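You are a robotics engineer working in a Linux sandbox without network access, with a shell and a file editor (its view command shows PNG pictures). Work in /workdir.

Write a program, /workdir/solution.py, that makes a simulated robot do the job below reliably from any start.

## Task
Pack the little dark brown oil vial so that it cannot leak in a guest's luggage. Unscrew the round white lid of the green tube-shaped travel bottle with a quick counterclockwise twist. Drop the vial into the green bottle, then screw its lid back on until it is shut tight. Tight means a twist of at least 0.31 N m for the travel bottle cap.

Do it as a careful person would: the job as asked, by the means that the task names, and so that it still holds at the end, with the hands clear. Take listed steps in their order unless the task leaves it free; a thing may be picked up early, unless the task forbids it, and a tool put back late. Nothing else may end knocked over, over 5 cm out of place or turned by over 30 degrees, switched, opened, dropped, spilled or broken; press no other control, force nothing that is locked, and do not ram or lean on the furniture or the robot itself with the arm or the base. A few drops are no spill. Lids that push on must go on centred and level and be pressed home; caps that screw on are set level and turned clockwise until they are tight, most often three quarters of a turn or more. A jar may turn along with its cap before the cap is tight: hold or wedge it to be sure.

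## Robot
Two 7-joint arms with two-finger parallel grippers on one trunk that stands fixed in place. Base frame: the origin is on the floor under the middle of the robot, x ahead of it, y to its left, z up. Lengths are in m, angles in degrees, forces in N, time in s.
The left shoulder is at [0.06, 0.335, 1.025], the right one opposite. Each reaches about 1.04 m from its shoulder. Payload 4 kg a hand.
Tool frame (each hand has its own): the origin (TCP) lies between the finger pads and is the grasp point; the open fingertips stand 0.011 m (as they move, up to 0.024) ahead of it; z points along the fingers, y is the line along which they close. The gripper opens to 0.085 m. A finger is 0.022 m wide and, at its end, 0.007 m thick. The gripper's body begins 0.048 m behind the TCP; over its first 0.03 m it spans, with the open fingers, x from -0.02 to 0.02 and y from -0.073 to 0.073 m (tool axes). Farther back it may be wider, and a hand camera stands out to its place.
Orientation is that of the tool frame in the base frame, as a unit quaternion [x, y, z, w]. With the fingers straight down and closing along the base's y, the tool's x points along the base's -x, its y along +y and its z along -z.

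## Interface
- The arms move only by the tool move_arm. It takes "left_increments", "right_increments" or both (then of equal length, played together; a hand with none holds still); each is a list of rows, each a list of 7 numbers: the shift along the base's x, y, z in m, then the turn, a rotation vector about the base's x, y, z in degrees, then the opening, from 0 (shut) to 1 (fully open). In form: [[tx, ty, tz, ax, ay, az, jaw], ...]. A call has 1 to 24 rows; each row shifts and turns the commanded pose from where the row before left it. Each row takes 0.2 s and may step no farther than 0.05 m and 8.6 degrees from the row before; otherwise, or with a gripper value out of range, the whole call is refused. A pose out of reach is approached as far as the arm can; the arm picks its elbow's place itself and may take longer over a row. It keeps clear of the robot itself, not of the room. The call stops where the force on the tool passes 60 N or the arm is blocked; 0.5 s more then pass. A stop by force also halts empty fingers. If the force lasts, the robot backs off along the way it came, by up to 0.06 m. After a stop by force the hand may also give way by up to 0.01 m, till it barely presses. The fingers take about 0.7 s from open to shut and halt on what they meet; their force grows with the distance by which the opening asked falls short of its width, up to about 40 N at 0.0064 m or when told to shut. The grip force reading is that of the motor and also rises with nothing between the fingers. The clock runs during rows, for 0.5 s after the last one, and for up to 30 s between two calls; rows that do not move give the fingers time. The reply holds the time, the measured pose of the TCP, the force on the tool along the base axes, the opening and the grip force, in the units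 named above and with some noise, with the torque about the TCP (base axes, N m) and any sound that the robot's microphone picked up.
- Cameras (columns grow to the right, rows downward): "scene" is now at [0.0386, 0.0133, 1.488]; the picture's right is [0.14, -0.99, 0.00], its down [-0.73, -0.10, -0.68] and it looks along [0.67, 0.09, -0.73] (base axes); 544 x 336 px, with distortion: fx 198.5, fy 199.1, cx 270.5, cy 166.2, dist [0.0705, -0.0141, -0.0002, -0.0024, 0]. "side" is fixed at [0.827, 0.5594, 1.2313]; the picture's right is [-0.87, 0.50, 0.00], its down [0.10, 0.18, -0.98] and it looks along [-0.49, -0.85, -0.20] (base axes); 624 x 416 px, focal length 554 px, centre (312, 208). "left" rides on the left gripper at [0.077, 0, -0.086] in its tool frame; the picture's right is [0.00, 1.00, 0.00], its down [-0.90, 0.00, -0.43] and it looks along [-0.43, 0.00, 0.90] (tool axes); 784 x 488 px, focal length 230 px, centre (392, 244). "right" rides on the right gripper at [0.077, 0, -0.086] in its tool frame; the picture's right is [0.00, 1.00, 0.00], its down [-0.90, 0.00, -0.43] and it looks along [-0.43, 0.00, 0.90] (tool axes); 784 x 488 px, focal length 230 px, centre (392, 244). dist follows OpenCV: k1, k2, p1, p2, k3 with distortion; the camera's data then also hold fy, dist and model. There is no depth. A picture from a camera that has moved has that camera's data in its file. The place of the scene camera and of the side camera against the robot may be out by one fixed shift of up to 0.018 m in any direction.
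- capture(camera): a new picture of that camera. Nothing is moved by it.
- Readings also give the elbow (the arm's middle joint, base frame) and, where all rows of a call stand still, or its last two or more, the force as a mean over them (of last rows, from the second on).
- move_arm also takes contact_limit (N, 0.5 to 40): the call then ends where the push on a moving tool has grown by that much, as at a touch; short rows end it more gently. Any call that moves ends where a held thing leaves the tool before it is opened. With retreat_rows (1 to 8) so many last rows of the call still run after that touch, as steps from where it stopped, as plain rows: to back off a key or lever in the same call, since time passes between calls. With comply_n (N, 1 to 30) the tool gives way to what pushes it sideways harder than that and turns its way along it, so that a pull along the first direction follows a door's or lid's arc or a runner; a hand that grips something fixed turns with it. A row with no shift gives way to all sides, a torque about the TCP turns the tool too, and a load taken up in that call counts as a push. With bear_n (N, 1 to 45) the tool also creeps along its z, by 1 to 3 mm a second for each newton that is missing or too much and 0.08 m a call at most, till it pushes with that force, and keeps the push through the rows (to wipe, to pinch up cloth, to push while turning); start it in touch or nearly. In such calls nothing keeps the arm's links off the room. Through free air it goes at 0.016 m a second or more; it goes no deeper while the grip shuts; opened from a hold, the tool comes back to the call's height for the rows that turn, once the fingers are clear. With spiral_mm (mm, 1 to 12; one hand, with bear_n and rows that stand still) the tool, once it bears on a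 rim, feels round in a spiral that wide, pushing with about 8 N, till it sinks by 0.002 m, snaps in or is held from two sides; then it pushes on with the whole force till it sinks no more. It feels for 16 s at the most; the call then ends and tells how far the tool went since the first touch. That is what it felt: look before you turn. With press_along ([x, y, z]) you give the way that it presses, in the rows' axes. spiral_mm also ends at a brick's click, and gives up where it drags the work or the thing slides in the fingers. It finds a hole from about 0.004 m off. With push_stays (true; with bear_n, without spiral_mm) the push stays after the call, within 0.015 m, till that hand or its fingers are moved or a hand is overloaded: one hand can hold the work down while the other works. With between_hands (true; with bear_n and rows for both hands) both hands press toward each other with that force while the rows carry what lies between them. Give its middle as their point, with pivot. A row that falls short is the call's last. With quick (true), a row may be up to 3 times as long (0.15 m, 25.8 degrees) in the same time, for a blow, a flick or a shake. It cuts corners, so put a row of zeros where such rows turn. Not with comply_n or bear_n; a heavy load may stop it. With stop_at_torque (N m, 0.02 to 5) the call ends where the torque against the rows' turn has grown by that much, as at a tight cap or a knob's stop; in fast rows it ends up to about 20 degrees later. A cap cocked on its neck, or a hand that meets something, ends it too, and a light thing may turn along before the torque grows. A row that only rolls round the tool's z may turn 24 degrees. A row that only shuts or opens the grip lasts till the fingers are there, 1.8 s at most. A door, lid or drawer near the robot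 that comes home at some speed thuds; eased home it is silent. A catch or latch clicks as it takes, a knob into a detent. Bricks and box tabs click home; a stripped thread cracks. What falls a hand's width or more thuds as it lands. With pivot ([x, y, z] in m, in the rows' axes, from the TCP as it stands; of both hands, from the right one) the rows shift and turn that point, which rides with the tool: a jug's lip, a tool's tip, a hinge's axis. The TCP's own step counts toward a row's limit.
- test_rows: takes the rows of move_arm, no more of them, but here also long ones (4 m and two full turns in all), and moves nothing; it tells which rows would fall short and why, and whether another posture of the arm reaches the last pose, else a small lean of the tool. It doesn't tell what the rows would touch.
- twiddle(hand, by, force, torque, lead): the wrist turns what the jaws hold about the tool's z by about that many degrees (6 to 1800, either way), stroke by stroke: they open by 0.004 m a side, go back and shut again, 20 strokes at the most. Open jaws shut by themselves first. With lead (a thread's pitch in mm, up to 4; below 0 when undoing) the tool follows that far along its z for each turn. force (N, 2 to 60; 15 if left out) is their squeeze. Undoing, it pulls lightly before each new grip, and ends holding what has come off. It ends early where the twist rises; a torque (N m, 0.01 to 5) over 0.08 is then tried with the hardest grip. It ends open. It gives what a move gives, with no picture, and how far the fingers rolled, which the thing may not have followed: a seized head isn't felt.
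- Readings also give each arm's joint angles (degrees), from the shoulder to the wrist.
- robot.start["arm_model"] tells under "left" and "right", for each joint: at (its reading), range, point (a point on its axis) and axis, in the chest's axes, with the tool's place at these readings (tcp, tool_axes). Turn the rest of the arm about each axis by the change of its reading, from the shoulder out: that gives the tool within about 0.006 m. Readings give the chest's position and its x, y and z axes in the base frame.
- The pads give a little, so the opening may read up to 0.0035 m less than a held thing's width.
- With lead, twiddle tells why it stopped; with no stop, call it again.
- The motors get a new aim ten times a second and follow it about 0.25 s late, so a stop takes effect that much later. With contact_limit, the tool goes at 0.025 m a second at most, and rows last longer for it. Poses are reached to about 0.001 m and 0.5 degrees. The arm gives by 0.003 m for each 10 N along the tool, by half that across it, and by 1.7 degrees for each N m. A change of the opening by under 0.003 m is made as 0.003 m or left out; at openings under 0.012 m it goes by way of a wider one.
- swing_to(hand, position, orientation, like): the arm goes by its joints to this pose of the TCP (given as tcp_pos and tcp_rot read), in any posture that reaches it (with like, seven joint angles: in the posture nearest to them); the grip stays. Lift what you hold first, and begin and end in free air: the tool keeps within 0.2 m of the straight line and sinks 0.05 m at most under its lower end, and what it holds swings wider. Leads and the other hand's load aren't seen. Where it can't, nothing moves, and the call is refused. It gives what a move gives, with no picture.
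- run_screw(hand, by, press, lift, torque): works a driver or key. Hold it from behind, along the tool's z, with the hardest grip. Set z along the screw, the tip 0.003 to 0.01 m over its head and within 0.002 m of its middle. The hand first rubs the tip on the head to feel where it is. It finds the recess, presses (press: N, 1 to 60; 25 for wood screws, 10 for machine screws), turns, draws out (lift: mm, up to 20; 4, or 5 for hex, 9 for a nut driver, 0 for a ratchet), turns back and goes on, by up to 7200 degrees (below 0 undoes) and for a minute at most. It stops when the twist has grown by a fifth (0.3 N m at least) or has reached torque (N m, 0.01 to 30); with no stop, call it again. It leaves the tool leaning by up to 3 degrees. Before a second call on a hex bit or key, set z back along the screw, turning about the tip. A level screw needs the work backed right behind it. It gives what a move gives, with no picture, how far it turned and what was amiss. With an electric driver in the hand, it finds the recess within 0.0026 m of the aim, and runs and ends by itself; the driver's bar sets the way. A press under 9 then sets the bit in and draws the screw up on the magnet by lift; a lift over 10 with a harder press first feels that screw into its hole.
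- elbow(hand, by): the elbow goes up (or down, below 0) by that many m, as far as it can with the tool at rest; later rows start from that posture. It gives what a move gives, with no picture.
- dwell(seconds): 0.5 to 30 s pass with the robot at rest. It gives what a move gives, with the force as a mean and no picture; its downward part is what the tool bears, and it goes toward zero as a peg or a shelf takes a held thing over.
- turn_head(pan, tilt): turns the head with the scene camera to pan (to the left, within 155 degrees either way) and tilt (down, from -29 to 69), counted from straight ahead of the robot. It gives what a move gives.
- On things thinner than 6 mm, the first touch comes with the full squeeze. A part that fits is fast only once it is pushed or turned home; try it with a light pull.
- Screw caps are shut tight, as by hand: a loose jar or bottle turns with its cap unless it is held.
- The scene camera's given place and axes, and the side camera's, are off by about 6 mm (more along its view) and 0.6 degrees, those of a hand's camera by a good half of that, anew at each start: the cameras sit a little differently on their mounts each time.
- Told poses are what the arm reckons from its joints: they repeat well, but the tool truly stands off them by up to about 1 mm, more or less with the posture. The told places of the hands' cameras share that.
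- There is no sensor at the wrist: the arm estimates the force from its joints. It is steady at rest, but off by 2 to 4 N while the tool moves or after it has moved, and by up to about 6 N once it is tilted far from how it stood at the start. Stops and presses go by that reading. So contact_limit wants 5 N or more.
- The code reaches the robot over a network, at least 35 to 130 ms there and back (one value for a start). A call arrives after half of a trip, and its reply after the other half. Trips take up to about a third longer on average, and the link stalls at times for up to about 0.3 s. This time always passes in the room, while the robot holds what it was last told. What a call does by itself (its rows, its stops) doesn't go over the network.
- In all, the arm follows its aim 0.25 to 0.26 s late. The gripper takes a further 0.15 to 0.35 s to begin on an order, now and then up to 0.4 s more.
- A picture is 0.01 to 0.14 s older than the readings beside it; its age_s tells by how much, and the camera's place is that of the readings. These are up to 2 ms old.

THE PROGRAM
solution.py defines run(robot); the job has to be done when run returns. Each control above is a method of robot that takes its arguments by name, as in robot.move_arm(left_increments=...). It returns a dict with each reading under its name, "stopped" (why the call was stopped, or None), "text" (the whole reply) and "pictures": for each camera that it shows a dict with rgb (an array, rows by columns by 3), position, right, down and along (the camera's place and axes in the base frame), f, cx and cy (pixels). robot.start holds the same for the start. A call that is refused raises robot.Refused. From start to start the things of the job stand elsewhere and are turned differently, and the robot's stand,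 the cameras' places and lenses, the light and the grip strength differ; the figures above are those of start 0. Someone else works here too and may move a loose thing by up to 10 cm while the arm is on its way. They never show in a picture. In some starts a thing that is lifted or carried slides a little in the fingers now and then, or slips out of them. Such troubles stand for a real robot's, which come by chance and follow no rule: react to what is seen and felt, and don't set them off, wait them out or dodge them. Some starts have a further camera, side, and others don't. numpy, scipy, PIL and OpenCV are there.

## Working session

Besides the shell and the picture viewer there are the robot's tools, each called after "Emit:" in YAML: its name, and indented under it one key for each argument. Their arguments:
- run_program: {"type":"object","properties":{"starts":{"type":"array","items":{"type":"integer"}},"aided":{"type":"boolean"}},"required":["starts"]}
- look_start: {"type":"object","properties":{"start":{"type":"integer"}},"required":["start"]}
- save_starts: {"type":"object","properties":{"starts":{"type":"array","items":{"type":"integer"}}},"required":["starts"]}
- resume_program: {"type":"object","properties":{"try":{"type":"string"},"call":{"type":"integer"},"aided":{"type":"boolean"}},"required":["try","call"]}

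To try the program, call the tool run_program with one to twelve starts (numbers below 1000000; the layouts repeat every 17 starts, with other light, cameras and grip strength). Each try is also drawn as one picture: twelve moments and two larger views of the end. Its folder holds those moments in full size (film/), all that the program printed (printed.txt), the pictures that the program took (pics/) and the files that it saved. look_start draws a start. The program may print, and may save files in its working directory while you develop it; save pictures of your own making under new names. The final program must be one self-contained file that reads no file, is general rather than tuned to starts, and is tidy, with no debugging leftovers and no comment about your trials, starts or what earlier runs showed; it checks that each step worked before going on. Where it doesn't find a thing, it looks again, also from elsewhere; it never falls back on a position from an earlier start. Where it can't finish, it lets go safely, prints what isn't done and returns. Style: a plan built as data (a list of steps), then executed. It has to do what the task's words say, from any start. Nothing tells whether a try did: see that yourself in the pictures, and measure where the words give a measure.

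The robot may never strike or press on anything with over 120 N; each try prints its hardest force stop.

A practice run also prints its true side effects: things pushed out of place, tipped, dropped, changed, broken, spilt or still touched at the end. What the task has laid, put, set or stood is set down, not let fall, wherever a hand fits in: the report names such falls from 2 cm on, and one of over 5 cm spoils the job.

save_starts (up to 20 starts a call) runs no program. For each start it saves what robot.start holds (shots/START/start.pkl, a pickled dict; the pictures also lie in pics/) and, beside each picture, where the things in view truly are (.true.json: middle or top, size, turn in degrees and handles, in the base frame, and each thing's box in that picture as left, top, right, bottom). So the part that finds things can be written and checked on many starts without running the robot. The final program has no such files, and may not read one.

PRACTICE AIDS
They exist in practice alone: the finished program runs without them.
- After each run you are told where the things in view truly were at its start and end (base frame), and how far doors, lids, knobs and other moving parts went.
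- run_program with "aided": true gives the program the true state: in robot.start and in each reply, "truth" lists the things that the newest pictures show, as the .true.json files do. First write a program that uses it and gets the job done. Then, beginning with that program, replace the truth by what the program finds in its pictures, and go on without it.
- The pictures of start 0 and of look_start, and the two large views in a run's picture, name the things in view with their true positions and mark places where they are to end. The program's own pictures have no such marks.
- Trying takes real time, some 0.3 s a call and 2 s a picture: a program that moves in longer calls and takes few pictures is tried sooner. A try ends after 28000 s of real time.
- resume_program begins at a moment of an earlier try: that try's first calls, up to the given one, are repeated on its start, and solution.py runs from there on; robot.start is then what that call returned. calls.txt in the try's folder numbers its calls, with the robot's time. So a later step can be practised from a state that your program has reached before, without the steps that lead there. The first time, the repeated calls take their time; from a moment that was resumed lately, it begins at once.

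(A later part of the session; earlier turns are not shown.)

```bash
        for _ in range(4):
            self.take_lid_on_bottle(ROLL_RANGE)
            start = self.right.azimuth
            for angle in (200, 96):
                if self.right.roll(-angle, 24, bear_n=6, stop_at_torque=TIGHTENING_TORQUE):
                    break
            self.right.roll(-5, 2)
            self.right.rest(3)
            self.screwed += start - self.right.azimuth
            twist = self.right.twist
            self.right.release(LID_OPENING)
            self.right.rest(3)
            twist -= self.right.twist
            self.right.move(self.right.pose.raised(0.03), step=0.008)
            if twist >= PROOF_TORQUE:
                self.seated = self.tight = self.screwed > 220 or self.lid_rise() < 0.0015
                expect(self.tight, "the lid has jammed before it is down")
                return
        self.seated = False
        raise Trouble("the lid does not get tight")

    def put_bottle_back(self):
        self.park_right()
        if apart(self.bottle.centre, self.home) > 0.02:
            if self.left.load:
                site = self.left.pose.at(at_height(self.home, self.bottle.centre[2]))
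            else:
                site = self.plan_hold()
                self.take_bottle(site.azimuth)
            self.carry_bottle(site)
        self.park_left()

    def check(self):
        self.survey()
        expect(self.tight and not self.fallen(), "the bottle does not stand shut with the vial inside")
        self.finished = True


@dataclass(frozen=True)
class Step:
    name: str
    act: Callable
    needed: Callable


PLAN = [
    Step("calibrate the hand cameras", Job.calibrate, lambda job: not job.calibrated),
    Step("find bottle, lid and vial", Job.survey, lambda job: True),
    Step("move the bottle off what lies against it", Job.make_room, Job.crowded),
    Step("stand up what has fallen", Job.stand_up_fallen, Job.fallen),
    Step("clear the way for the bottle", Job.clear_the_way, lambda job: job.loose and job.in_the_way()),
    Step("hold the bottle", Job.hold_bottle, lambda job: not job.tight),
    Step("unscrew the lid", Job.unscrew, lambda job: job.lid_on and not job.seated),
    Step("lay the lid aside", Job.lay_lid_aside, lambda job: job.right.load),
    Step("drop the vial in", Job.drop_vial, lambda job: not job.vial_in),
    Step("set the lid on", Job.seat_lid, lambda job: not job.seated),
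    Step("screw the lid tight", Job.tighten, lambda job: not job.tight),
    Step("put the bottle back", Job.put_bottle_back, lambda job: True),
    Step("check the result", Job.check, lambda job: True),
]
ATTEMPTS = 8


def run(robot):
    """Go through the plan; after a trouble, look afresh and do what is still needed."""
    job = Job(robot)
    for _ in range(ATTEMPTS):
        try:
            for step in PLAN:
                if step.needed(job):
                    step.act(job)
            print("Done: the vial is in the bottle and the lid is tight.")
            return
        except (Trouble, robot.Refused) as trouble:
            print(f"Could not {step.name}: {trouble}.")
    try:
        job.park()
    except (Trouble, robot.Refused) as trouble:
        print(f"Could not withdraw the hands: {trouble}.")
    goals = {"vial in the bottle": job.vial_in, "lid screwed back tight": job.tight, "final check": job.finished}
    print("Not done:", ", ".join(goal for goal, met in goals.items() if not met) + ".")
E
python - <<'E'
s=open('/workdir/src/b_vision.py').read()
a=s.index('    def places(')
s=s[:a]+'''    def places(self, height, near=None):
        """Places at a height over the top: all of them, or those close to a point."""
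        chosen = self.inland(self.cells) > -0.005 if near is None else apart(self.cells, near) < 0.03
        return self.cells[chosen] + (self.top + height) * UP

    def work_places(self, height):
        """Places to choose from for putting something down."""
        cells = self.cells[::2, ::4]
        return cells[(self.inland(cells) > 0.045) & (cells[..., 0] < 0.72) & (np.abs(cells[..., 1] + 0.17) < 0.33)] \\
            + (self.top + height) * UP

    def find(self, kind, views):
        """The best sighting of a thing on the top, standing or lying, but not among the clutter."""
        sightings = []
        for lying, height in ((False, kind.height / 2), (True, kind.radius)):
            places = self.places(height)
            if kind is LID and len(self.clutter):
                places = places[cKDTree(self.clutter[:, :2]).query(places[:, :2])[0] > 0.012]
            sightings.append(search(kind, views, places, lying))
        found = max(sightings, key=lambda thing: thing.score - 0.03 * thing.lying)
        if kind is LID and not found.lying and fit(HOLLOW, views, found.centre, shifts=0.3 * LEVEL).seen:
            found = replace(found, axis=-UP)
        return found


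def lid_of(bottle, views):
    return fit(LID, views, bottle.centre + bottle.axis * (LID_OVER_MIDDLE + 0.002), bottle.axis, FREE)


def vial_in(bottle, views):
    return fit(VIAL, views, bottle.centre - bottle.axis * VIAL_UNDER_MIDDLE, bottle.axis, 0.7 * LEVEL)


'''
open('/workdir/src/b_vision.py','w').write(s)
E
cat > src/z_dev.py <<'E'


# ================================================================ development only
import pickle as _pk, builtins as _bi, traceback as _tb
_log=open('log.txt','w'); _DATA=[]; _T={}; _S={'step':'','n':0}
def _L(*a): _bi.print(*a,file=_log,flush=True)
def _r(v,k=1000): return np.round(np.asarray(v)*k,1).tolist()
def _truth(o):
    for t in o.get('truth') or []:
        n=t['name']
        if 'vial' in n: _T['vial']=t
        elif n.startswith('travel') and (t['yaw']!=90 or t['tilt']>3): _T['lid' if 'cap' in n else 'bottle']=t
class _Spy:
    def __init__(s,r): s.r=r; s.start=r.start; s.Refused=r.Refused
    def __getattr__(s,name):
        def call(**k):
            _S['n']+=1
            for h in ('left','right'):
                if name=='move_arm' and h+'_increments' in k: k=_hook(s.r,h,k)
            o=getattr(s.r,name)(**k); _truth(o)
            if name=='move_arm':
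                h='left' if 'left_increments' in k else 'right'; rows=np.array(k[h+'_increments']); opt={a:b for a,b in k.items() if 'increments' not in a}
                ex=[l[:110] for l in o['text'].split('\n') if ('reach' in l or 'sound' in l) and not o['stopped']]
                _L(f"  {_S['n']} t{o['t']:.0f} {h[0]} n{len(rows)} j{rows[-1,6]:.2f}",opt or '',_r(o[h+'_tcp_pos']),'F',o[h+'_ft_force'],'Tz',o[h+'_ft_torque'][2],'w',_r(o[h+'_opening']),'j7',o[h+'_joint angles'][6],(o['stopped'] or '')[:95],*ex)
            return o
        return call
def _hook(r,h,k): return k
_look=Hand.look
def _look2(self):
    v=_look(self); _DATA.append(dict(n=_S['n'],tag=_S['step'],cam=self.name,pic=v.picture,err=self.mount_error,W=dict(_T),now={k:x for k,x in self.readings.items() if k not in('pictures','text','truth','arm_model')})); return v
Hand.look=_look2
def _desc(t):
    s=f"{t.kind.name} {_r(t.centre)} ax{np.round(t.axis,1).tolist() if t.axis[2]<0.9 else ''} s{t.score:.2f}"
    if t.kind.name in _T: s+=f" err{_r(t.centre-_T[t.kind.name]['centre'])} tilt{_T[t.kind.name]['tilt']}"
    return s
def _wrap(cls,name,show):
    f=getattr(cls,name)
    def g(self,*a,**k):
        try: o=f(self,*a,**k)
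        except Trouble as e: _L(f' ! {name}: {e}'); raise
        _L(f' * {name} [pic {len(_DATA)-1}]',show(self,o)); return o
    setattr(cls,name,g)
_wrap(Job,'locate',lambda j,o:f"missing={o and o.name} lid_on={j.lid_on} vial_in={j.vial_in} "+' | '.join(_desc(t) for t in (j.bottle,*j.loose.values()) if t))
_wrap(Job,'sight_bottle',lambda j,o:_desc(j.bottle))
for _n in ('sight','sight_lid'): _wrap(Job,_n,lambda j,o:_desc(o))
for _n in ('plan_hold','plan_grasp'): _wrap(Job,_n,lambda j,o:f"{_r(o.point)} az{o.azimuth:.0f} t{o.tilt}")
_wrap(Job,'plan_place',lambda j,o:_r(o)); _wrap(Job,'lid_rise',lambda j,o:_r(o)); _wrap(Job,'adopt_height',lambda j,o:_r(j.counter.top))
_wrap(Job,'tighten',lambda j,o:f"screwed {j.screwed:.0f} "+str({k:(t['centre'],t['yaw'],t['tilt']) for k,t in _T.items()}))
def _step(s):
    def act(job):
        _S['step']=s.name; _S['job']=job; _L('==',s.name)
        try: s.act(job)
        except Trouble as e: _L(' !! TROUBLE',e); raise
    return replace(s,act=act)
PLAN=[_step(s) for s in PLAN]
_run=run
def run(robot):
    try: _run(_Spy(robot))
    except Exception: _L(_tb.format_exc()); raise
    finally: _pk.dump(_DATA,open('data.pkl','wb'))
E
cat > build.sh <<'E'
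#!/bin/bash
# build.sh [extra dev files]: no argument builds the final program
cd /workdir; cat src/a_head.py src/b_vision.py src/c_hand.py src/d_job.py "$@" > solution.py; python -m pyflakes solution.py 2>/dev/null; python -c "import solution"; wc -l solution.py
E
chmod +x build.sh; ./build.sh
cat > t10.py <<'E'
from ds import *
import time,solution as S
from solution import *
def mk(d,err=np.zeros(3)):
    h=d['cam']; p,R=tool(d,h); return View(d['pic'],p,R,d['now'][h+'_opening'],err)
def get(D,tag,cam,i=0):
    L=[d for d in D if d['tag']==tag and d['cam'][0]==cam]; return L[i] if L else None
class R: start={}
J={}
for r in ALL:
    D=load(r); E={'right':mount_error([mk(get(D,t,'r')) for t in 'AB']),'left':mount_error([mk(get(D,'A','l'))])}
    V=[mk(d,E[d['cam']]) for d in (get(D,'A','l'),get(D,'A','r'),get(D,'B','r'))]; t0=time.time()
    j=Job(R); m=j.locate(V); t1=time.time(); s=j.plan_hold(); t2=time.time(); w=j.in_the_way(); v=j.loose[VIAL]; g=j.plan_grasp(v)
    print(r[9:],m,j.lid_on,j.vial_in,f"b{j.bottle.score:.2f} v{v.score:.2f} in{vial_in(j.bottle,V).score:.2f}",(j.bottle.centre-D[0]['W']['bottle']['centre'])[:2]*1000,'edge',round(j.counter.front,2),'bottle',j.bottle.centre[:2]*100,'vial',v.centre[:2]*100,'-> site',s.point[:2]*100,s.azimuth,f"reach {apart(s.point,j.right.shoulder):.3f}",'way',len(w),j.crowded(),'grasp',round(g.azimuth-j.right.facing(v.centre)),g.tilt,f'{t1-t0:.1f} {t2-t1:.1f}')
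    j.counter.views=j.counter.bare=None; J[r]=(j.counter,j.bottle,j.loose)
pickle.dump(J,open('jobs.pkl','wb'))
E
python t10.py
```

```text
1094 solution.py
17 None True False b0.38 v0.53 in0.24 [-0.  -1.3] edge 0.5 bottle [66.7 -0.3] vial [ 52.3 -15.1] -> site [60. -5.] -50 reach 0.611 way 0 False grasp 0 90 2.5 1.3
18 None True False b0.38 v0.60 in0.19 [-0.9 -1.6] edge 0.45 bottle [62.5 -2.5] vial [64.9 -7.8] -> site [58. -1.] -50 reach 0.613 way 0 False grasp 60 65 2.3 2.2
19 None True False b0.44 v0.58 in0.22 [-3.  -2.1] edge 0.5 bottle [66.6  5.3] vial [ 56.7 -16.4] -> site [60. -5.] -50 reach 0.611 way 0 False grasp 0 90 2.4 1.9
20 None True False b0.35 v0.51 in0.24 [-4.3 -1.3] edge 0.49 bottle [55.6 -2.5] vial [ 51.5 -18.5] -> site [60. -5.] -60 reach 0.611 way 0 False grasp 0 90 2.4 1.7
21 None True False b0.37 v0.62 in0.22 [ 0.6 -0.1] edge 0.5 bottle [58.7 22.8] vial [63.4 -3.9] -> site [56.  3.] -50 reach 0.619 way 0 False grasp 0 65 2.5 1.2Traceback (most recent call last):
  File "/workdir/t10.py", line 13, in <module>
    j=Job(R); m=j.locate(V); t1=time.time(); s=j.plan_hold(); t2=time.time(); w=j.in_the_way(); v=j.loose[VIAL]; g=j.plan_grasp(v)
                                                                                                  ~~~~~~~^^^^^^
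KeyError: Kind(name='vial', radius=0.012, height=0.062, layer='dark', shapes=(((-0.031, 0.012), (0.01, 0.012), (0.016, 0.009), (0.031, 0.009)),), least_score=0.27)
```

```bash
cd /workdir && ls && cat build.sh && cat src/a_head.py src/b_vision.py
```

```text
build.sh
crops.py
dc.py
ds.py
dv.py
e1.py
e2.py
kin.py
lg.sh
mm.py
mont.py
pics
runs
shots
solution.py
src
start0
summ.py
t1.py
t10.py
t2.py
t3.py
t4.py
t5.py
t6.py
t7.py
t8.py
t9.py
tail.py
tk.py
tk2.py
top.py
truecal.pkl
v
vt.py
#!/bin/bash
# build.sh [extra dev files]: no argument builds the final program
cd /workdir; cat src/a_head.py src/b_vision.py src/c_hand.py src/d_job.py "$@" > solution.py; python -m pyflakes solution.py 2>/dev/null; python -c "import solution"; wc -l solution.py
"""Pack the oil vial into the green travel bottle and screw the lid on tight.

The left hand holds the bottle by its side, the right hand handles lid and vial from above.
Things are found by fitting their outlines to the pictures of the two hand cameras.
Lengths are in m, angles in degrees, places in the base frame.
"""
from dataclasses import dataclass, field, replace
from itertools import product
from typing import Callable

import cv2
import numpy as np
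from scipy.ndimage import binary_opening, map_coordinates
from scipy.spatial import cKDTree
from scipy.spatial.transform import Rotation
from scipy.stats import theilslopes

UP = np.array([0.0, 0.0, 1.0])


class Trouble(Exception):
    """A step did not work out; the scene has to be looked at anew."""


def expect(condition, trouble):
    if not condition:
        raise Trouble(trouble)


# ---------------------------------------------------------------- geometry

def norm(vectors):
    return np.linalg.norm(vectors, axis=-1)


def unit(vectors):
    return vectors / (norm(vectors)[..., None] + 1e-12)


def apart(a, b):
    """Distance as seen from above."""
    return norm(np.asarray(a)[..., :2] - np.asarray(b)[..., :2])


def heading(azimuth):
    return np.array([np.cos(np.radians(azimuth)), np.sin(np.radians(azimuth)), 0.0])


def bearing(vector):
    return float(np.degrees(np.arctan2(vector[1], vector[0])))


def nearest_angle(angle, to):
    return to + (angle - to + 180) % 360 - 180


def at_height(point, z):
    return np.array([point[0], point[1], z])


def between(start, end, count):
    """Evenly spaced points from start to end, or to each of many ends."""
    return np.linspace(np.broadcast_to(start, np.shape(end)), end, count)


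@dataclass(frozen=True)
class Pose:
    """A hand with its fingers toward azimuth, dipped by tilt and closing level.

    point is where the spot hold of the tool frame lies; it may also be many points at once.
    """
    point: np.ndarray
    azimuth: float
    tilt: float
    hold: np.ndarray = field(default_factory=lambda: np.zeros(3))

    @property
    def axes(self):
        level, dip = heading(self.azimuth), np.radians(self.tilt)
        x, z = level * np.sin(dip) + UP * np.cos(dip), level * np.cos(dip) - UP * np.sin(dip)
        return np.column_stack([x, np.cross(z, x), z])

    @property
    def tcp(self):
        return self.point - self.axes @ self.hold

    def at(self, point):
        return replace(self, point=point)

    def raised(self, by):
        return self.at(self.point + by * UP)

    def backed(self, by):
        return self.at(self.point - by * self.axes[:, 2])


def finger_reach(opening):
    """How far the fingertips stand ahead of the TCP."""
    return float(np.interp(opening, [0, 0.02, 0.04, 0.06, 0.085], [0.0245, 0.024, 0.022, 0.0185, 0.011]))


# ---------------------------------------------------------------- things

@dataclass(frozen=True)
class Kind:
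    """A sort of round thing: its size, and how it shows in pictures.

    A shape is a profile of (height over the middle, radius) pairs, turned about the axis.
    """
    name: str
    radius: float
    height: float
    layer: str
    shapes: tuple
    least_score: float


BOTTLE = Kind("bottle", 0.021, 0.097, "green", (((-0.044, 0.017), (0.0485, 0.017)),), 0.2)
VIAL = Kind("vial", 0.012, 0.062, "dark", (((-0.031, 0.012), (0.01, 0.012), (0.016, 0.009), (0.031, 0.009)),), 0.27)
LID = Kind("lid", 0.0203, 0.014, "white", (((-0.007, 0.02), (0.007, 0.02)), ((0.007, 0.02), (0.007, 0.02))), 0.4)
MOUTH = Kind("bottle's mouth", 0.018, 0.0, "tint", (((0.0, 0.0175), (0.0, 0.0175)),), 0.2)
HOLLOW = Kind("lid's hollow", 0.017, 0.014, "dark", (((0.007, 0.0168), (0.007, 0.0168)),), 0.15)

LID_OVER_MIDDLE = 0.0445  # from the bottle's middle to that of its shut lid
VIAL_UNDER_MIDDLE = 0.0135  # from the bottle's middle to that of the vial inside


@dataclass(frozen=True)
class Thing:
    kind: Kind
    centre: np.ndarray
    axis: np.ndarray
    score: float = 1.0

    @property
    def seen(self):
        return self.score >= self.kind.least_score

    @property
    def lying(self):
        return abs(self.axis[2]) < 0.5

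    @property
    def half_height(self):
        return self.kind.radius if self.lying else self.kind.height / 2

    def surface(self):
        across = unit(np.cross(self.axis, [0.3, 0.5, 0.8]))
        spokes = Rotation.from_rotvec(np.outer(range(0, 360, 30), self.axis), degrees=True).apply(across)
        spine = self.centre + np.outer(np.linspace(-0.5, 0.5, 9), self.axis) * self.kind.height
        return np.vstack([spine, *(spine + spoke * self.kind.radius for spoke in spokes)])


# ---------------------------------------------------------------- vision

# Edges of a finger pad's dark face: start, end and a step outward (tool axes, y from the face).
PAD_EDGES = [((0.009, 0.002, 0.011), (0.009, 0.006, 0.011), (0, 0, 0.001)),
             ((0.007, 0.0005, 0.011), (-0.008, 0.0005, 0.011), (0, -0.001, 0)),
             ((-0.011, 0.0005, 0.006), (-0.011, 0.0005, -0.019), (0, -0.001, 0)),
             ((0.011, 0.0015, 0.006), (0.011, 0.0015, -0.019), (0, 0.001, 0))]

LEVEL = np.diag([0.004, 0.004, 0.0])
FREE = np.diag([0.004, 0.004, 0.003])


class View:
    """A hand camera's picture, split into layers in which one unit is a clear edge."""

    def __init__(self, picture, tcp, axes, opening, mount_error):
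        self.picture, self.tcp, self.axes, self.opening = picture, tcp, axes, opening
        self.eye = np.array(picture["position"]) + axes @ mount_error
        self.camera = np.array([picture["right"], picture["down"], picture["along"]])
        self.focal, self.middle = picture["f"], np.array([picture["cx"], picture["cy"]])
        self.rgb = cv2.GaussianBlur(picture["rgb"].astype(np.float32), (0, 0), 0.7)
        red, green, blue = np.moveaxis(self.rgb, -1, 0)
        tint = 24 * (green - np.maximum(0.7 * red + 0.3 * blue, blue)) / (green + 30)
        self.layers = {"tint": tint,
                       "green": 1.5 * np.maximum(tint - 1, 0),
                       "white": (blue - 0.25 * red) / 25,
                       "dark": -(red + green) / 90}
        self.own_hand = self.hand_mask()

    def project(self, points):
        local = (points - self.eye) @ self.camera.T
        return self.middle + self.focal * local[..., :2] / np.maximum(local[..., 2:], 1e-3)

    def hand_mask(self):
        """Pixels that show the camera's own gripper."""
        mask = np.zeros(self.rgb.shape[:2], np.uint8)
        inner = self.opening / 2
        tip = finger_reach(self.opening)
        boxes = [((-0.02, 0.02), (-0.05, 0.05), (-0.09, -0.05))]
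        for side in (-1, 1):
            boxes += [((-0.011, 0.011), (side * inner, side * (inner + 0.011)), (tip - 0.04, tip)),
                      ((-0.014, 0.02), (side * inner, side * (inner + 0.04)), (-0.075, tip - 0.037))]
        for box in boxes:
            corners = self.project(self.tcp + np.array(list(product(*box))) @ self.axes.T)
            cv2.fillConvexPoly(mask, cv2.convexHull(corners.round().astype(np.int32)), 1)
        return mask

    def sample(self, image, pixels, outside=np.nan):
        return map_coordinates(image, [pixels[..., 1], pixels[..., 0]], order=1, cval=outside)

    def shows(self, points):
        return self.sample(self.own_hand, self.project(points), outside=1) == 0

    def edge(self, layer, pixels, outward):
        """How clearly the layer falls off across these pixels, from -1 to 1; 0 outside the picture."""
        image = self.layers[layer]
        step = self.sample(image, pixels - outward) - self.sample(image, pixels + outward)
        return np.nan_to_num(step / (np.abs(step) + 1))

    def outline(self, shape, centres, axes):
        """Pixels round the silhouettes of a shape in many poses: (pose, point, 2)."""
        (low, low_radius), (high, high_radius) = shape[0], shape[-1]
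        to_eye = self.eye - centres
        above = np.sum(to_eye * axes, axis=1, keepdims=True)
        across = to_eye - above * axes
        flank = np.arccos(np.minimum(low_radius / (norm(across)[:, None] + 1e-9), 1))
        arc = np.linspace(0, 1, 11)
        rungs = np.linspace(low, high, 2 + int((high - low) / 0.008))[1:-1]
        widths = np.interp(rungs, *zip(*shape))
        angle = np.hstack([flank + arc * (2 * np.pi * (above > high) - 2 * flank), -flank + 0 * rungs,
                           -flank + arc * (2 * flank - 2 * np.pi * (above < low)), flank + 0 * rungs])
        height = np.r_[high + 0 * arc, rungs[::-1], low + 0 * arc, rungs][:, None]
        radius = np.r_[high_radius + 0 * arc, widths[::-1], low_radius + 0 * arc, widths][:, None]
        front = unit(across)[:, None]
        spoke = np.cos(angle)[..., None] * front + np.sin(angle)[..., None] * np.cross(axes[:, None], front)
        return self.project(centres[:, None] + height * axes[:, None] + radius * spoke)

    def silhouette(self, thing, margin):
        half, radius = thing.kind.height / 2 + margin, thing.kind.radius + margin
        pixels = self.outline(((-half, radius), (half, radius)), thing.centre[None], thing.axis[None])
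        return cv2.convexHull(np.clip(pixels[0], -5000, 5000).astype(np.int32))

    def match(self, kind, centres, axes, slack):
        """How well the picture shows the kind's outline in these poses, to within slack (m)."""
        gap = np.maximum(1.2, self.focal * slack / norm(centres - self.eye))[:, None, None]
        total = length = 0
        for shape in kind.shapes:
            pixels = self.outline(shape, centres, axes)
            chord = np.roll(pixels, -1, axis=1) - np.roll(pixels, 1, axis=1)
            outward = unit(chord[..., ::-1] * [1, -1])
            outward *= np.sign(np.sum(outward * (pixels - pixels.mean(1, keepdims=True)), axis=(1, 2), keepdims=True))
            in_sight = self.sample(self.own_hand, pixels - gap * outward, outside=1) == 0
            total = total + np.sum(self.edge(kind.layer, pixels, gap * outward) * in_sight * norm(chord), axis=1)
            length = length + np.sum(norm(chord), axis=1)
        return total / length

    def bare_top(self, on_top):
        """Mask of the pixels that show the bare counter, of whose top these points are a sample."""
        red, green, blue = np.moveaxis(self.rgb, -1, 0)
        warmth, hue = (red - blue) / (red + 1), (green - blue) / np.maximum(red - blue, 1)
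        pixels = self.project(on_top[self.shows(on_top)])
        usual_green, usual_warmth, usual_hue = (np.median(self.sample(image, pixels)) for image in (green, warmth, hue))
        bare = (green > 0.68 * usual_green) & (warmth > 0.35 * usual_warmth) & (hue > min(usual_hue, 0.6) - 0.2) & (hue < 1.1)
        return cv2.erode((bare & (self.own_hand == 0)).astype(np.uint8), np.ones((3, 3)))


def best_two(scores):
    return np.sort(scores, axis=0)[-2:].mean(axis=0)


def match(kind, views, centres, axes, slack):
    """Outline score in the two views that agree best."""
    return best_two([view.match(kind, centres, axes, slack) for view in views])


def maximise(score, spread, rounds=10):
    """Cross-entropy search about zero; score(samples, scale) rates many samples at once."""
    random = np.random.default_rng(0)
    best = np.zeros(len(spread))
    for scale in 0.65 ** np.arange(rounds):
        samples = best + random.normal(size=(150, len(spread))) * spread * scale
        best = samples[np.argsort(score(samples, scale))[-6:]].mean(axis=0)
    return best


def fit(kind, views, centre, axis=UP, shifts=LEVEL, turn=0 * UP):
    """Refine a pose by about the three shifts and the turn (a rotation vector) given."""
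    def poses(samples):
        return centre + samples[:, :3] @ shifts, Rotation.from_rotvec(samples[:, 3:] * turn, degrees=True).apply(axis)

    def score(samples, scale):
        return match(kind, views, *poses(samples), min(np.abs(shifts).max() * scale, 0.005))

    centres, axes = poses(maximise(score, np.ones(4))[None])
    return Thing(kind, centres[0], axes[0], float(match(kind, views, centres, axes, 0.002)[0]))


def search(kind, views, places, lying=False):
    """The best sighting of a thing whose middle is near one of these places."""
    rim = kind.radius * 0.85 * np.array([heading(a) for a in range(0, 360, 90)] + [0 * UP])
    colour = best_two([np.mean(view.sample(view.layers[kind.layer], view.project(places[:, None] + rim), -9), axis=1)
                       for view in views])
    places = places[np.argsort(colour)[-1500:]]
    axes = np.array([heading(a) for a in range(0, 360, 20)] if lying else [UP])
    scores = np.array([match(kind, views, places, np.tile(axis, (len(places), 1)), 0.005) for axis in axes])
    sightings = []
    for _ in range(3):
        turn, place = np.unravel_index(np.argmax(scores), scores.shape)
        sightings.append(fit(kind, views, places[place], axes[turn], turn=10 * lying * UP))
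        scores[:, apart(places, places[place]) < 0.02] = -1
    return max(sightings, key=lambda sighting: sighting.score)


def mount_error(views):
    """How far the camera truly sits from its told place (tool axes), judged by the wide open finger pads."""
    def score(errors, scale):
        total = 0
        for view, side, (start, end, out) in product(views, (-1, 1), PAD_EDGES):
            points = (np.linspace(start, end, 8) + [0, view.opening / 2, 0]) * [1, side, 1]
            pixels, beside = (view.project(view.tcp + (points + shift - errors[:, None]) @ view.axes.T)
                              for shift in (0, np.multiply(out, [1, side, 1])))
            outward = unit((pixels[:, -1:] - pixels[:, :1])[..., ::-1] * [1, -1])
            outward *= np.sign(np.sum(outward * (beside - pixels), axis=(1, 2), keepdims=True))
            total = total + view.edge("dark", pixels, outward * max(1.2, 8 * scale)).mean(axis=1)
        return total

    return maximise(score, np.full(3, 0.004), rounds=12)


class Counter:
    """The counter top: its height, its front edge, and the clutter that stands on it."""

    def __init__(self, views, top):
        self.views, self.top = views, top
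        self.xs, self.ys = np.arange(0.3, 0.95, 0.005), np.arange(-0.65, 0.55, 0.005)
        self.cells = np.stack(np.meshgrid(self.xs, self.ys, 0.0, indexing="ij"), -1)[:, :, 0]
        middle = self.cells[apart(self.cells, (0.68, 0.0)) < 0.16] + top * UP
        self.bare = [view.bare_top(middle) for view in views]
        ahead = np.abs(self.ys) < 0.25
        step = np.cumsum(self.empty(self.cells[:, ahead] + top * UP), axis=0)
        step = step[20:] - 2 * step[10:-10] + step[:-20]
        self.slope, self.front = theilslopes(self.xs[10 + np.argmax(step, axis=0)], self.ys[ahead])[:2]
        self.clutter = np.zeros((0, 3))

    def empty(self, points, screens=()):
        """Whether most views see the bare top through these points; a view screened by a thing has no say."""
        bare = seen = 0
        for view, mask in zip(self.views, self.bare):
            screened = view.own_hand.copy()
            for thing in screens:
                cv2.fillConvexPoly(screened, view.silhouette(thing, 0.008), 1)
            pixels = view.project(points)
            in_sight = view.sample(screened, pixels, outside=1) == 0
            bare, seen = bare + in_sight * view.sample(mask, pixels, outside=0), seen + in_sight
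        return 2 * bare >= seen

    def map_clutter(self, things):
        """Collect points all over whatever stands on the top besides these things."""
        levels = self.cells + (self.top + np.arange(0, 0.13, 0.01))[:, None, None, None] * UP
        filled = np.cumprod(~self.empty(levels, things), axis=0).astype(bool)
        feet = filled[0] & (self.inland(self.cells) > 0.02)
        for thing in things:
            feet &= apart(self.cells, thing.centre) > 0.045
        self.clutter = levels[filled & binary_opening(feet, np.ones((3, 3)))]

    def inland(self, points):
        """How far behind the front edge these points lie."""
        return points[..., 0] - self.front - self.slope * points[..., 1]

    def places(self, height, near=None):
        """Places at a height over the top: all of them, or those close to a point."""
        chosen = self.inland(self.cells) > -0.005 if near is None else apart(self.cells, near) < 0.03
        return self.cells[chosen] + (self.top + height) * UP

    def work_places(self, height):
        """Places to choose from for putting something down."""
        cells = self.cells[::2, ::4]
        return cells[(self.inland(cells) > 0.045) & (cells[..., 0] < 0.72) & (np.abs(cells[..., 1] + 0.17) < 0.33)] \
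            + (self.top + height) * UP

    def find(self, kind, views):
        """The best sighting of a thing on the top, standing or lying, but not among the clutter."""
        sightings = []
        for lying, height in ((False, kind.height / 2), (True, kind.radius)):
            places = self.places(height)
            if kind is LID and len(self.clutter):
                places = places[cKDTree(self.clutter[:, :2]).query(places[:, :2])[0] > 0.012]
            sightings.append(search(kind, views, places, lying))
        found = max(sightings, key=lambda thing: thing.score - 0.03 * thing.lying)
        if kind is LID and not found.lying and fit(HOLLOW, views, found.centre, shifts=0.3 * LEVEL).seen:
            found = replace(found, axis=-UP)
        return found


def lid_of(bottle, views):
    return fit(LID, views, bottle.centre + bottle.axis * (LID_OVER_MIDDLE + 0.002), bottle.axis, FREE)


def vial_in(bottle, views):
    return fit(VIAL, views, bottle.centre - bottle.axis * VIAL_UNDER_MIDDLE, bottle.axis, 0.7 * LEVEL)
```

```bash
cd /workdir && cat src/c_hand.py src/z_dev.py
```

```text
# ---------------------------------------------------------------- hands

SHOULDERS = {"left": np.array([0.06, 0.335, 1.025]), "right": np.array([0.06, -0.335, 1.025])}
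WIDE_OPEN = 0.085
WRIST_BEHIND_TCP = 0.31
ROLL_RANGE = 150  # how far a hand that points down rolls either way from facing away from its shoulder
TOUCH = 7


def hand_spheres(pose, opening, load=None):
    """Centres and radii of spheres that cover a hand and what it carries."""
    half, tip = opening / 2, finger_reach(opening)
    finger = [(x, half + 0.0035, tip - back, 0.0055) for x in (-0.006, 0.006) for back in (0.005, 0.02)]
    finger += [(0, half + 0.01, tip - 0.04, 0.014), (0, 0.6 * half + 0.029, -0.06, 0.02), (0.075, 0.012, -0.1, 0.025)]
    spheres = np.array([(x, side * y, z, radius) for x, y, z, radius in finger for side in (-1, 1)]
                       + [(0, 0, -0.07, 0.022)] + [(0, 0, z, 0.046) for z in (-0.115, -0.17, -0.24, -0.31)])
    offsets, radii = (spheres[:, :3] - pose.hold) @ pose.axes.T, spheres[:, 3]
    if load:
        offsets = np.vstack([offsets, np.outer(np.linspace(-0.4, 0.4, 5), load.axis) * load.kind.height])
        radii = np.r_[radii, [load.kind.radius] * 5]
    return pose.point[..., None, :] + offsets, radii


def room(obstacles, spheres):
    """The least gap between the spheres and a tree of points, counted up to 0.03."""
    centres, radii = spheres
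    return np.minimum((obstacles.query(centres, distance_upper_bound=0.08)[0] - radii).min(axis=-1), 0.03)


def gap_from_above(spheres, point):
    centres, radii = spheres
    return (apart(centres, point) - radii).min(axis=-1)


class Hand:
    def __init__(self, robot, name, readings):
        self.robot, self.name, self.readings = robot, name, readings
        self.shoulder = SHOULDERS[name]
        self.mount_error = np.zeros(3)
        self.azimuth = None  # counts whole turns too; known after the first swing
        self.jaw = 1.0
        self.hold = np.zeros(3)
        self.load = None
        self.width = 0.0

    @property
    def tcp(self):
        return np.array(self.readings[self.name + "_tcp_pos"])

    @property
    def axes(self):
        return Rotation.from_quat(self.readings[self.name + "_tcp_rot"]).as_matrix()

    @property
    def opening(self):
        return self.readings[self.name + "_opening"]

    @property
    def twist(self):
        return self.readings[self.name + "_ft_torque"][2]

    @property
    def pose(self):
        tilt = np.degrees(np.arctan2(-self.axes[2, 2], self.axes[2, 0]))
        return Pose(self.tcp + self.axes @ self.hold, self.azimuth, tilt, self.hold)

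    def facing(self, point):
        return bearing(point - self.shoulder)

    def strain(self, pose):
        """How far the wrist is outside the span from the shoulder in which the arm works well."""
        span = norm(pose.backed(WRIST_BEHIND_TCP).tcp - self.shoulder)
        return np.maximum(span - 0.685, 0) + 3 * np.maximum(span - 0.72, 0) + 2 * np.maximum(0.29 - span, 0)

    def look(self):
        picture = self.robot.capture(camera=self.name)["pictures"][self.name]
        return View(picture, self.tcp, self.axes, self.opening, self.mount_error)

    def swing(self, pose, like):
        self.readings.update(self.robot.swing_to(hand=self.name, position=pose.tcp.tolist(), like=like,
                                                 orientation=Rotation.from_matrix(pose.axes).as_quat().tolist()))
        expect(norm(self.tcp - pose.tcp) < 0.02, f"the {self.name} arm did not get to its starting pose")
        self.azimuth = pose.azimuth

    def play(self, steps, **options):
        """Run rows of shift and turn; tells why they were stopped, if they were."""
        for first in range(0, len(steps), 24):
            rows = [[*map(float, step), self.jaw] for step in steps[first:first + 24]]
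            reply = self.robot.move_arm(**{self.name + "_increments": rows}, **options)
            self.readings.update(reply)
            halfway = self.azimuth + sum(row[5] for row in rows) / 2
            self.azimuth = nearest_angle(bearing(self.axes[:, 1]) + 90, halfway)
            if self.load and self.opening < self.width - 0.006:
                kind, self.load = self.load.kind, None
                raise Trouble(f"the {kind.name} slipped out of the {self.name} hand")
            if reply["stopped"]:
                return reply["stopped"]
        return None

    def head_for(self, goal, step, **options):
        self.hold = goal.hold
        start = self.pose
        turn = np.hypot(goal.azimuth - start.azimuth, goal.tilt - start.tilt)
        count = int(max(norm(goal.point - start.point) / step, (turn + 1) / 8)) + 1
        way = [Pose(start.point + share * (goal.point - start.point),
                    start.azimuth + share * (goal.azimuth - start.azimuth),
                    start.tilt + share * (goal.tilt - start.tilt), goal.hold) for share in np.linspace(0, 1, count + 1)]
        turns = [Rotation.from_matrix(b.axes @ a.axes.T).as_rotvec(degrees=True) for a, b in zip(way, way[1:])]
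        unroll = Rotation.from_matrix(start.axes @ self.axes.T).as_rotvec(degrees=True)
        turns[0] = turns[0] + unroll * min(1.0, 0.5 / (norm(unroll) + 1e-9))
        return self.play(np.hstack([np.diff([pose.tcp for pose in way], axis=0), turns]), **options)

    def move(self, goal, step=0.025, opening=None):
        if opening:
            self.jaw = min(opening / WIDE_OPEN, 1.0)
        stopped = self.head_for(goal, step)
        if not stopped and norm(self.pose.point - goal.point) > 0.004:
            stopped = self.head_for(goal, min(step, 0.01))
        expect(not stopped and norm(self.pose.point - goal.point) < 0.01, f"the {self.name} hand did not get through")

    def feel(self, goal, step=0.003, force=TOUCH):
        """Move gently; tells whether something was met on the way."""
        return bool(self.head_for(goal, step, contact_limit=force))

    def roll(self, by, rows, rise=0.0, **options):
        return self.play([(0, 0, rise / rows, 0, 0, by / rows)] * rows, **options)

    def rest(self, rows, **options):
        return self.play([(0,) * 6] * rows, **options)

    def grip(self, thing, width):
        self.jaw = 0.0
        self.rest(1)
        expect(abs(self.opening - width) < 0.007, f"the {self.name} hand did not get hold of the {thing.kind.name}")
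        self.load, self.width = thing, self.opening

    def release(self, opening):
        self.load, self.jaw = None, min(opening / WIDE_OPEN, 1.0)
        self.rest(1)

    def set_down(self, pose):
        """Lower the load till it stands, even if it has slid in the fingers."""
        if self.pose.point[2] > pose.point[2] + 0.02:
            self.move(pose.raised(0.014), step=0.015)
        if self.feel(pose.raised(-0.006)) and self.pose.point[2] > pose.point[2] + 0.006:
            self.feel(pose.raised(-0.006))
        expect(self.pose.point[2] < pose.point[2] + 0.015, f"the {self.load.kind.name} does not come down on the counter")




# ================================================================ development only
import pickle as _pk, builtins as _bi, traceback as _tb
_log=open('log.txt','w'); _DATA=[]; _T={}; _S={'step':'','n':0}
def _L(*a): _bi.print(*a,file=_log,flush=True)
def _r(v,k=1000): return np.round(np.asarray(v)*k,1).tolist()
def _truth(o):
    for t in o.get('truth') or []:
        n=t['name']
        if 'vial' in n: _T['vial']=t
        elif n.startswith('travel') and (t['yaw']!=90 or t['tilt']>3): _T['lid' if 'cap' in n else 'bottle']=t
class _Spy:
    def __init__(s,r): s.r=r; s.start=r.start; s.Refused=r.Refused
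    def __getattr__(s,name):
        def call(**k):
            _S['n']+=1
            for h in ('left','right'):
                if name=='move_arm' and h+'_increments' in k: k=_hook(s.r,h,k)
            o=getattr(s.r,name)(**k); _truth(o)
            if name=='move_arm':
                h='left' if 'left_increments' in k else 'right'; rows=np.array(k[h+'_increments']); opt={a:b for a,b in k.items() if 'increments' not in a}
                ex=[l[:110] for l in o['text'].split('\n') if ('reach' in l or 'sound' in l) and not o['stopped']]
                _L(f"  {_S['n']} t{o['t']:.0f} {h[0]} n{len(rows)} j{rows[-1,6]:.2f}",opt or '',_r(o[h+'_tcp_pos']),'F',o[h+'_ft_force'],'Tz',o[h+'_ft_torque'][2],'w',_r(o[h+'_opening']),'j7',o[h+'_joint angles'][6],(o['stopped'] or '')[:95],*ex)
            return o
        return call
def _hook(r,h,k): return k
_look=Hand.look
def _look2(self):
    v=_look(self); _DATA.append(dict(n=_S['n'],tag=_S['step'],cam=self.name,pic=v.picture,err=self.mount_error,W=dict(_T),now={k:x for k,x in self.readings.items() if k not in('pictures','text','truth','arm_model')})); return v
Hand.look=_look2
def _desc(t):
    s=f"{t.kind.name} {_r(t.centre)} ax{np.round(t.axis,1).tolist() if t.axis[2]<0.9 else ''} s{t.score:.2f}"
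    if t.kind.name in _T: s+=f" err{_r(t.centre-_T[t.kind.name]['centre'])} tilt{_T[t.kind.name]['tilt']}"
    return s
def _wrap(cls,name,show):
    f=getattr(cls,name)
    def g(self,*a,**k):
        try: o=f(self,*a,**k)
        except Trouble as e: _L(f' ! {name}: {e}'); raise
        _L(f' * {name} [pic {len(_DATA)-1}]',show(self,o)); return o
    setattr(cls,name,g)
_wrap(Job,'locate',lambda j,o:f"missing={o and o.name} lid_on={j.lid_on} vial_in={j.vial_in} "+' | '.join(_desc(t) for t in (j.bottle,*j.loose.values()) if t))
_wrap(Job,'sight_bottle',lambda j,o:_desc(j.bottle))
for _n in ('sight','sight_lid'): _wrap(Job,_n,lambda j,o:_desc(o))
for _n in ('plan_hold','plan_grasp'): _wrap(Job,_n,lambda j,o:f"{_r(o.point)} az{o.azimuth:.0f} t{o.tilt}")
_wrap(Job,'plan_place',lambda j,o:_r(o)); _wrap(Job,'lid_rise',lambda j,o:_r(o)); _wrap(Job,'adopt_height',lambda j,o:_r(j.counter.top))
_wrap(Job,'tighten',lambda j,o:f"screwed {j.screwed:.0f} "+str({k:(t['centre'],t['yaw'],t['tilt']) for k,t in _T.items()}))
def _step(s):
    def act(job):
        _S['step']=s.name; _S['job']=job; _L('==',s.name)
        try: s.act(job)
        except Trouble as e: _L(' !! TROUBLE',e); raise
    return replace(s,act=act)
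PLAN=[_step(s) for s in PLAN]
_run=run
def run(robot):
    try: _run(_Spy(robot))
    except Exception: _L(_tb.format_exc()); raise
    finally: _pk.dump(_DATA,open('data.pkl','wb'))
```

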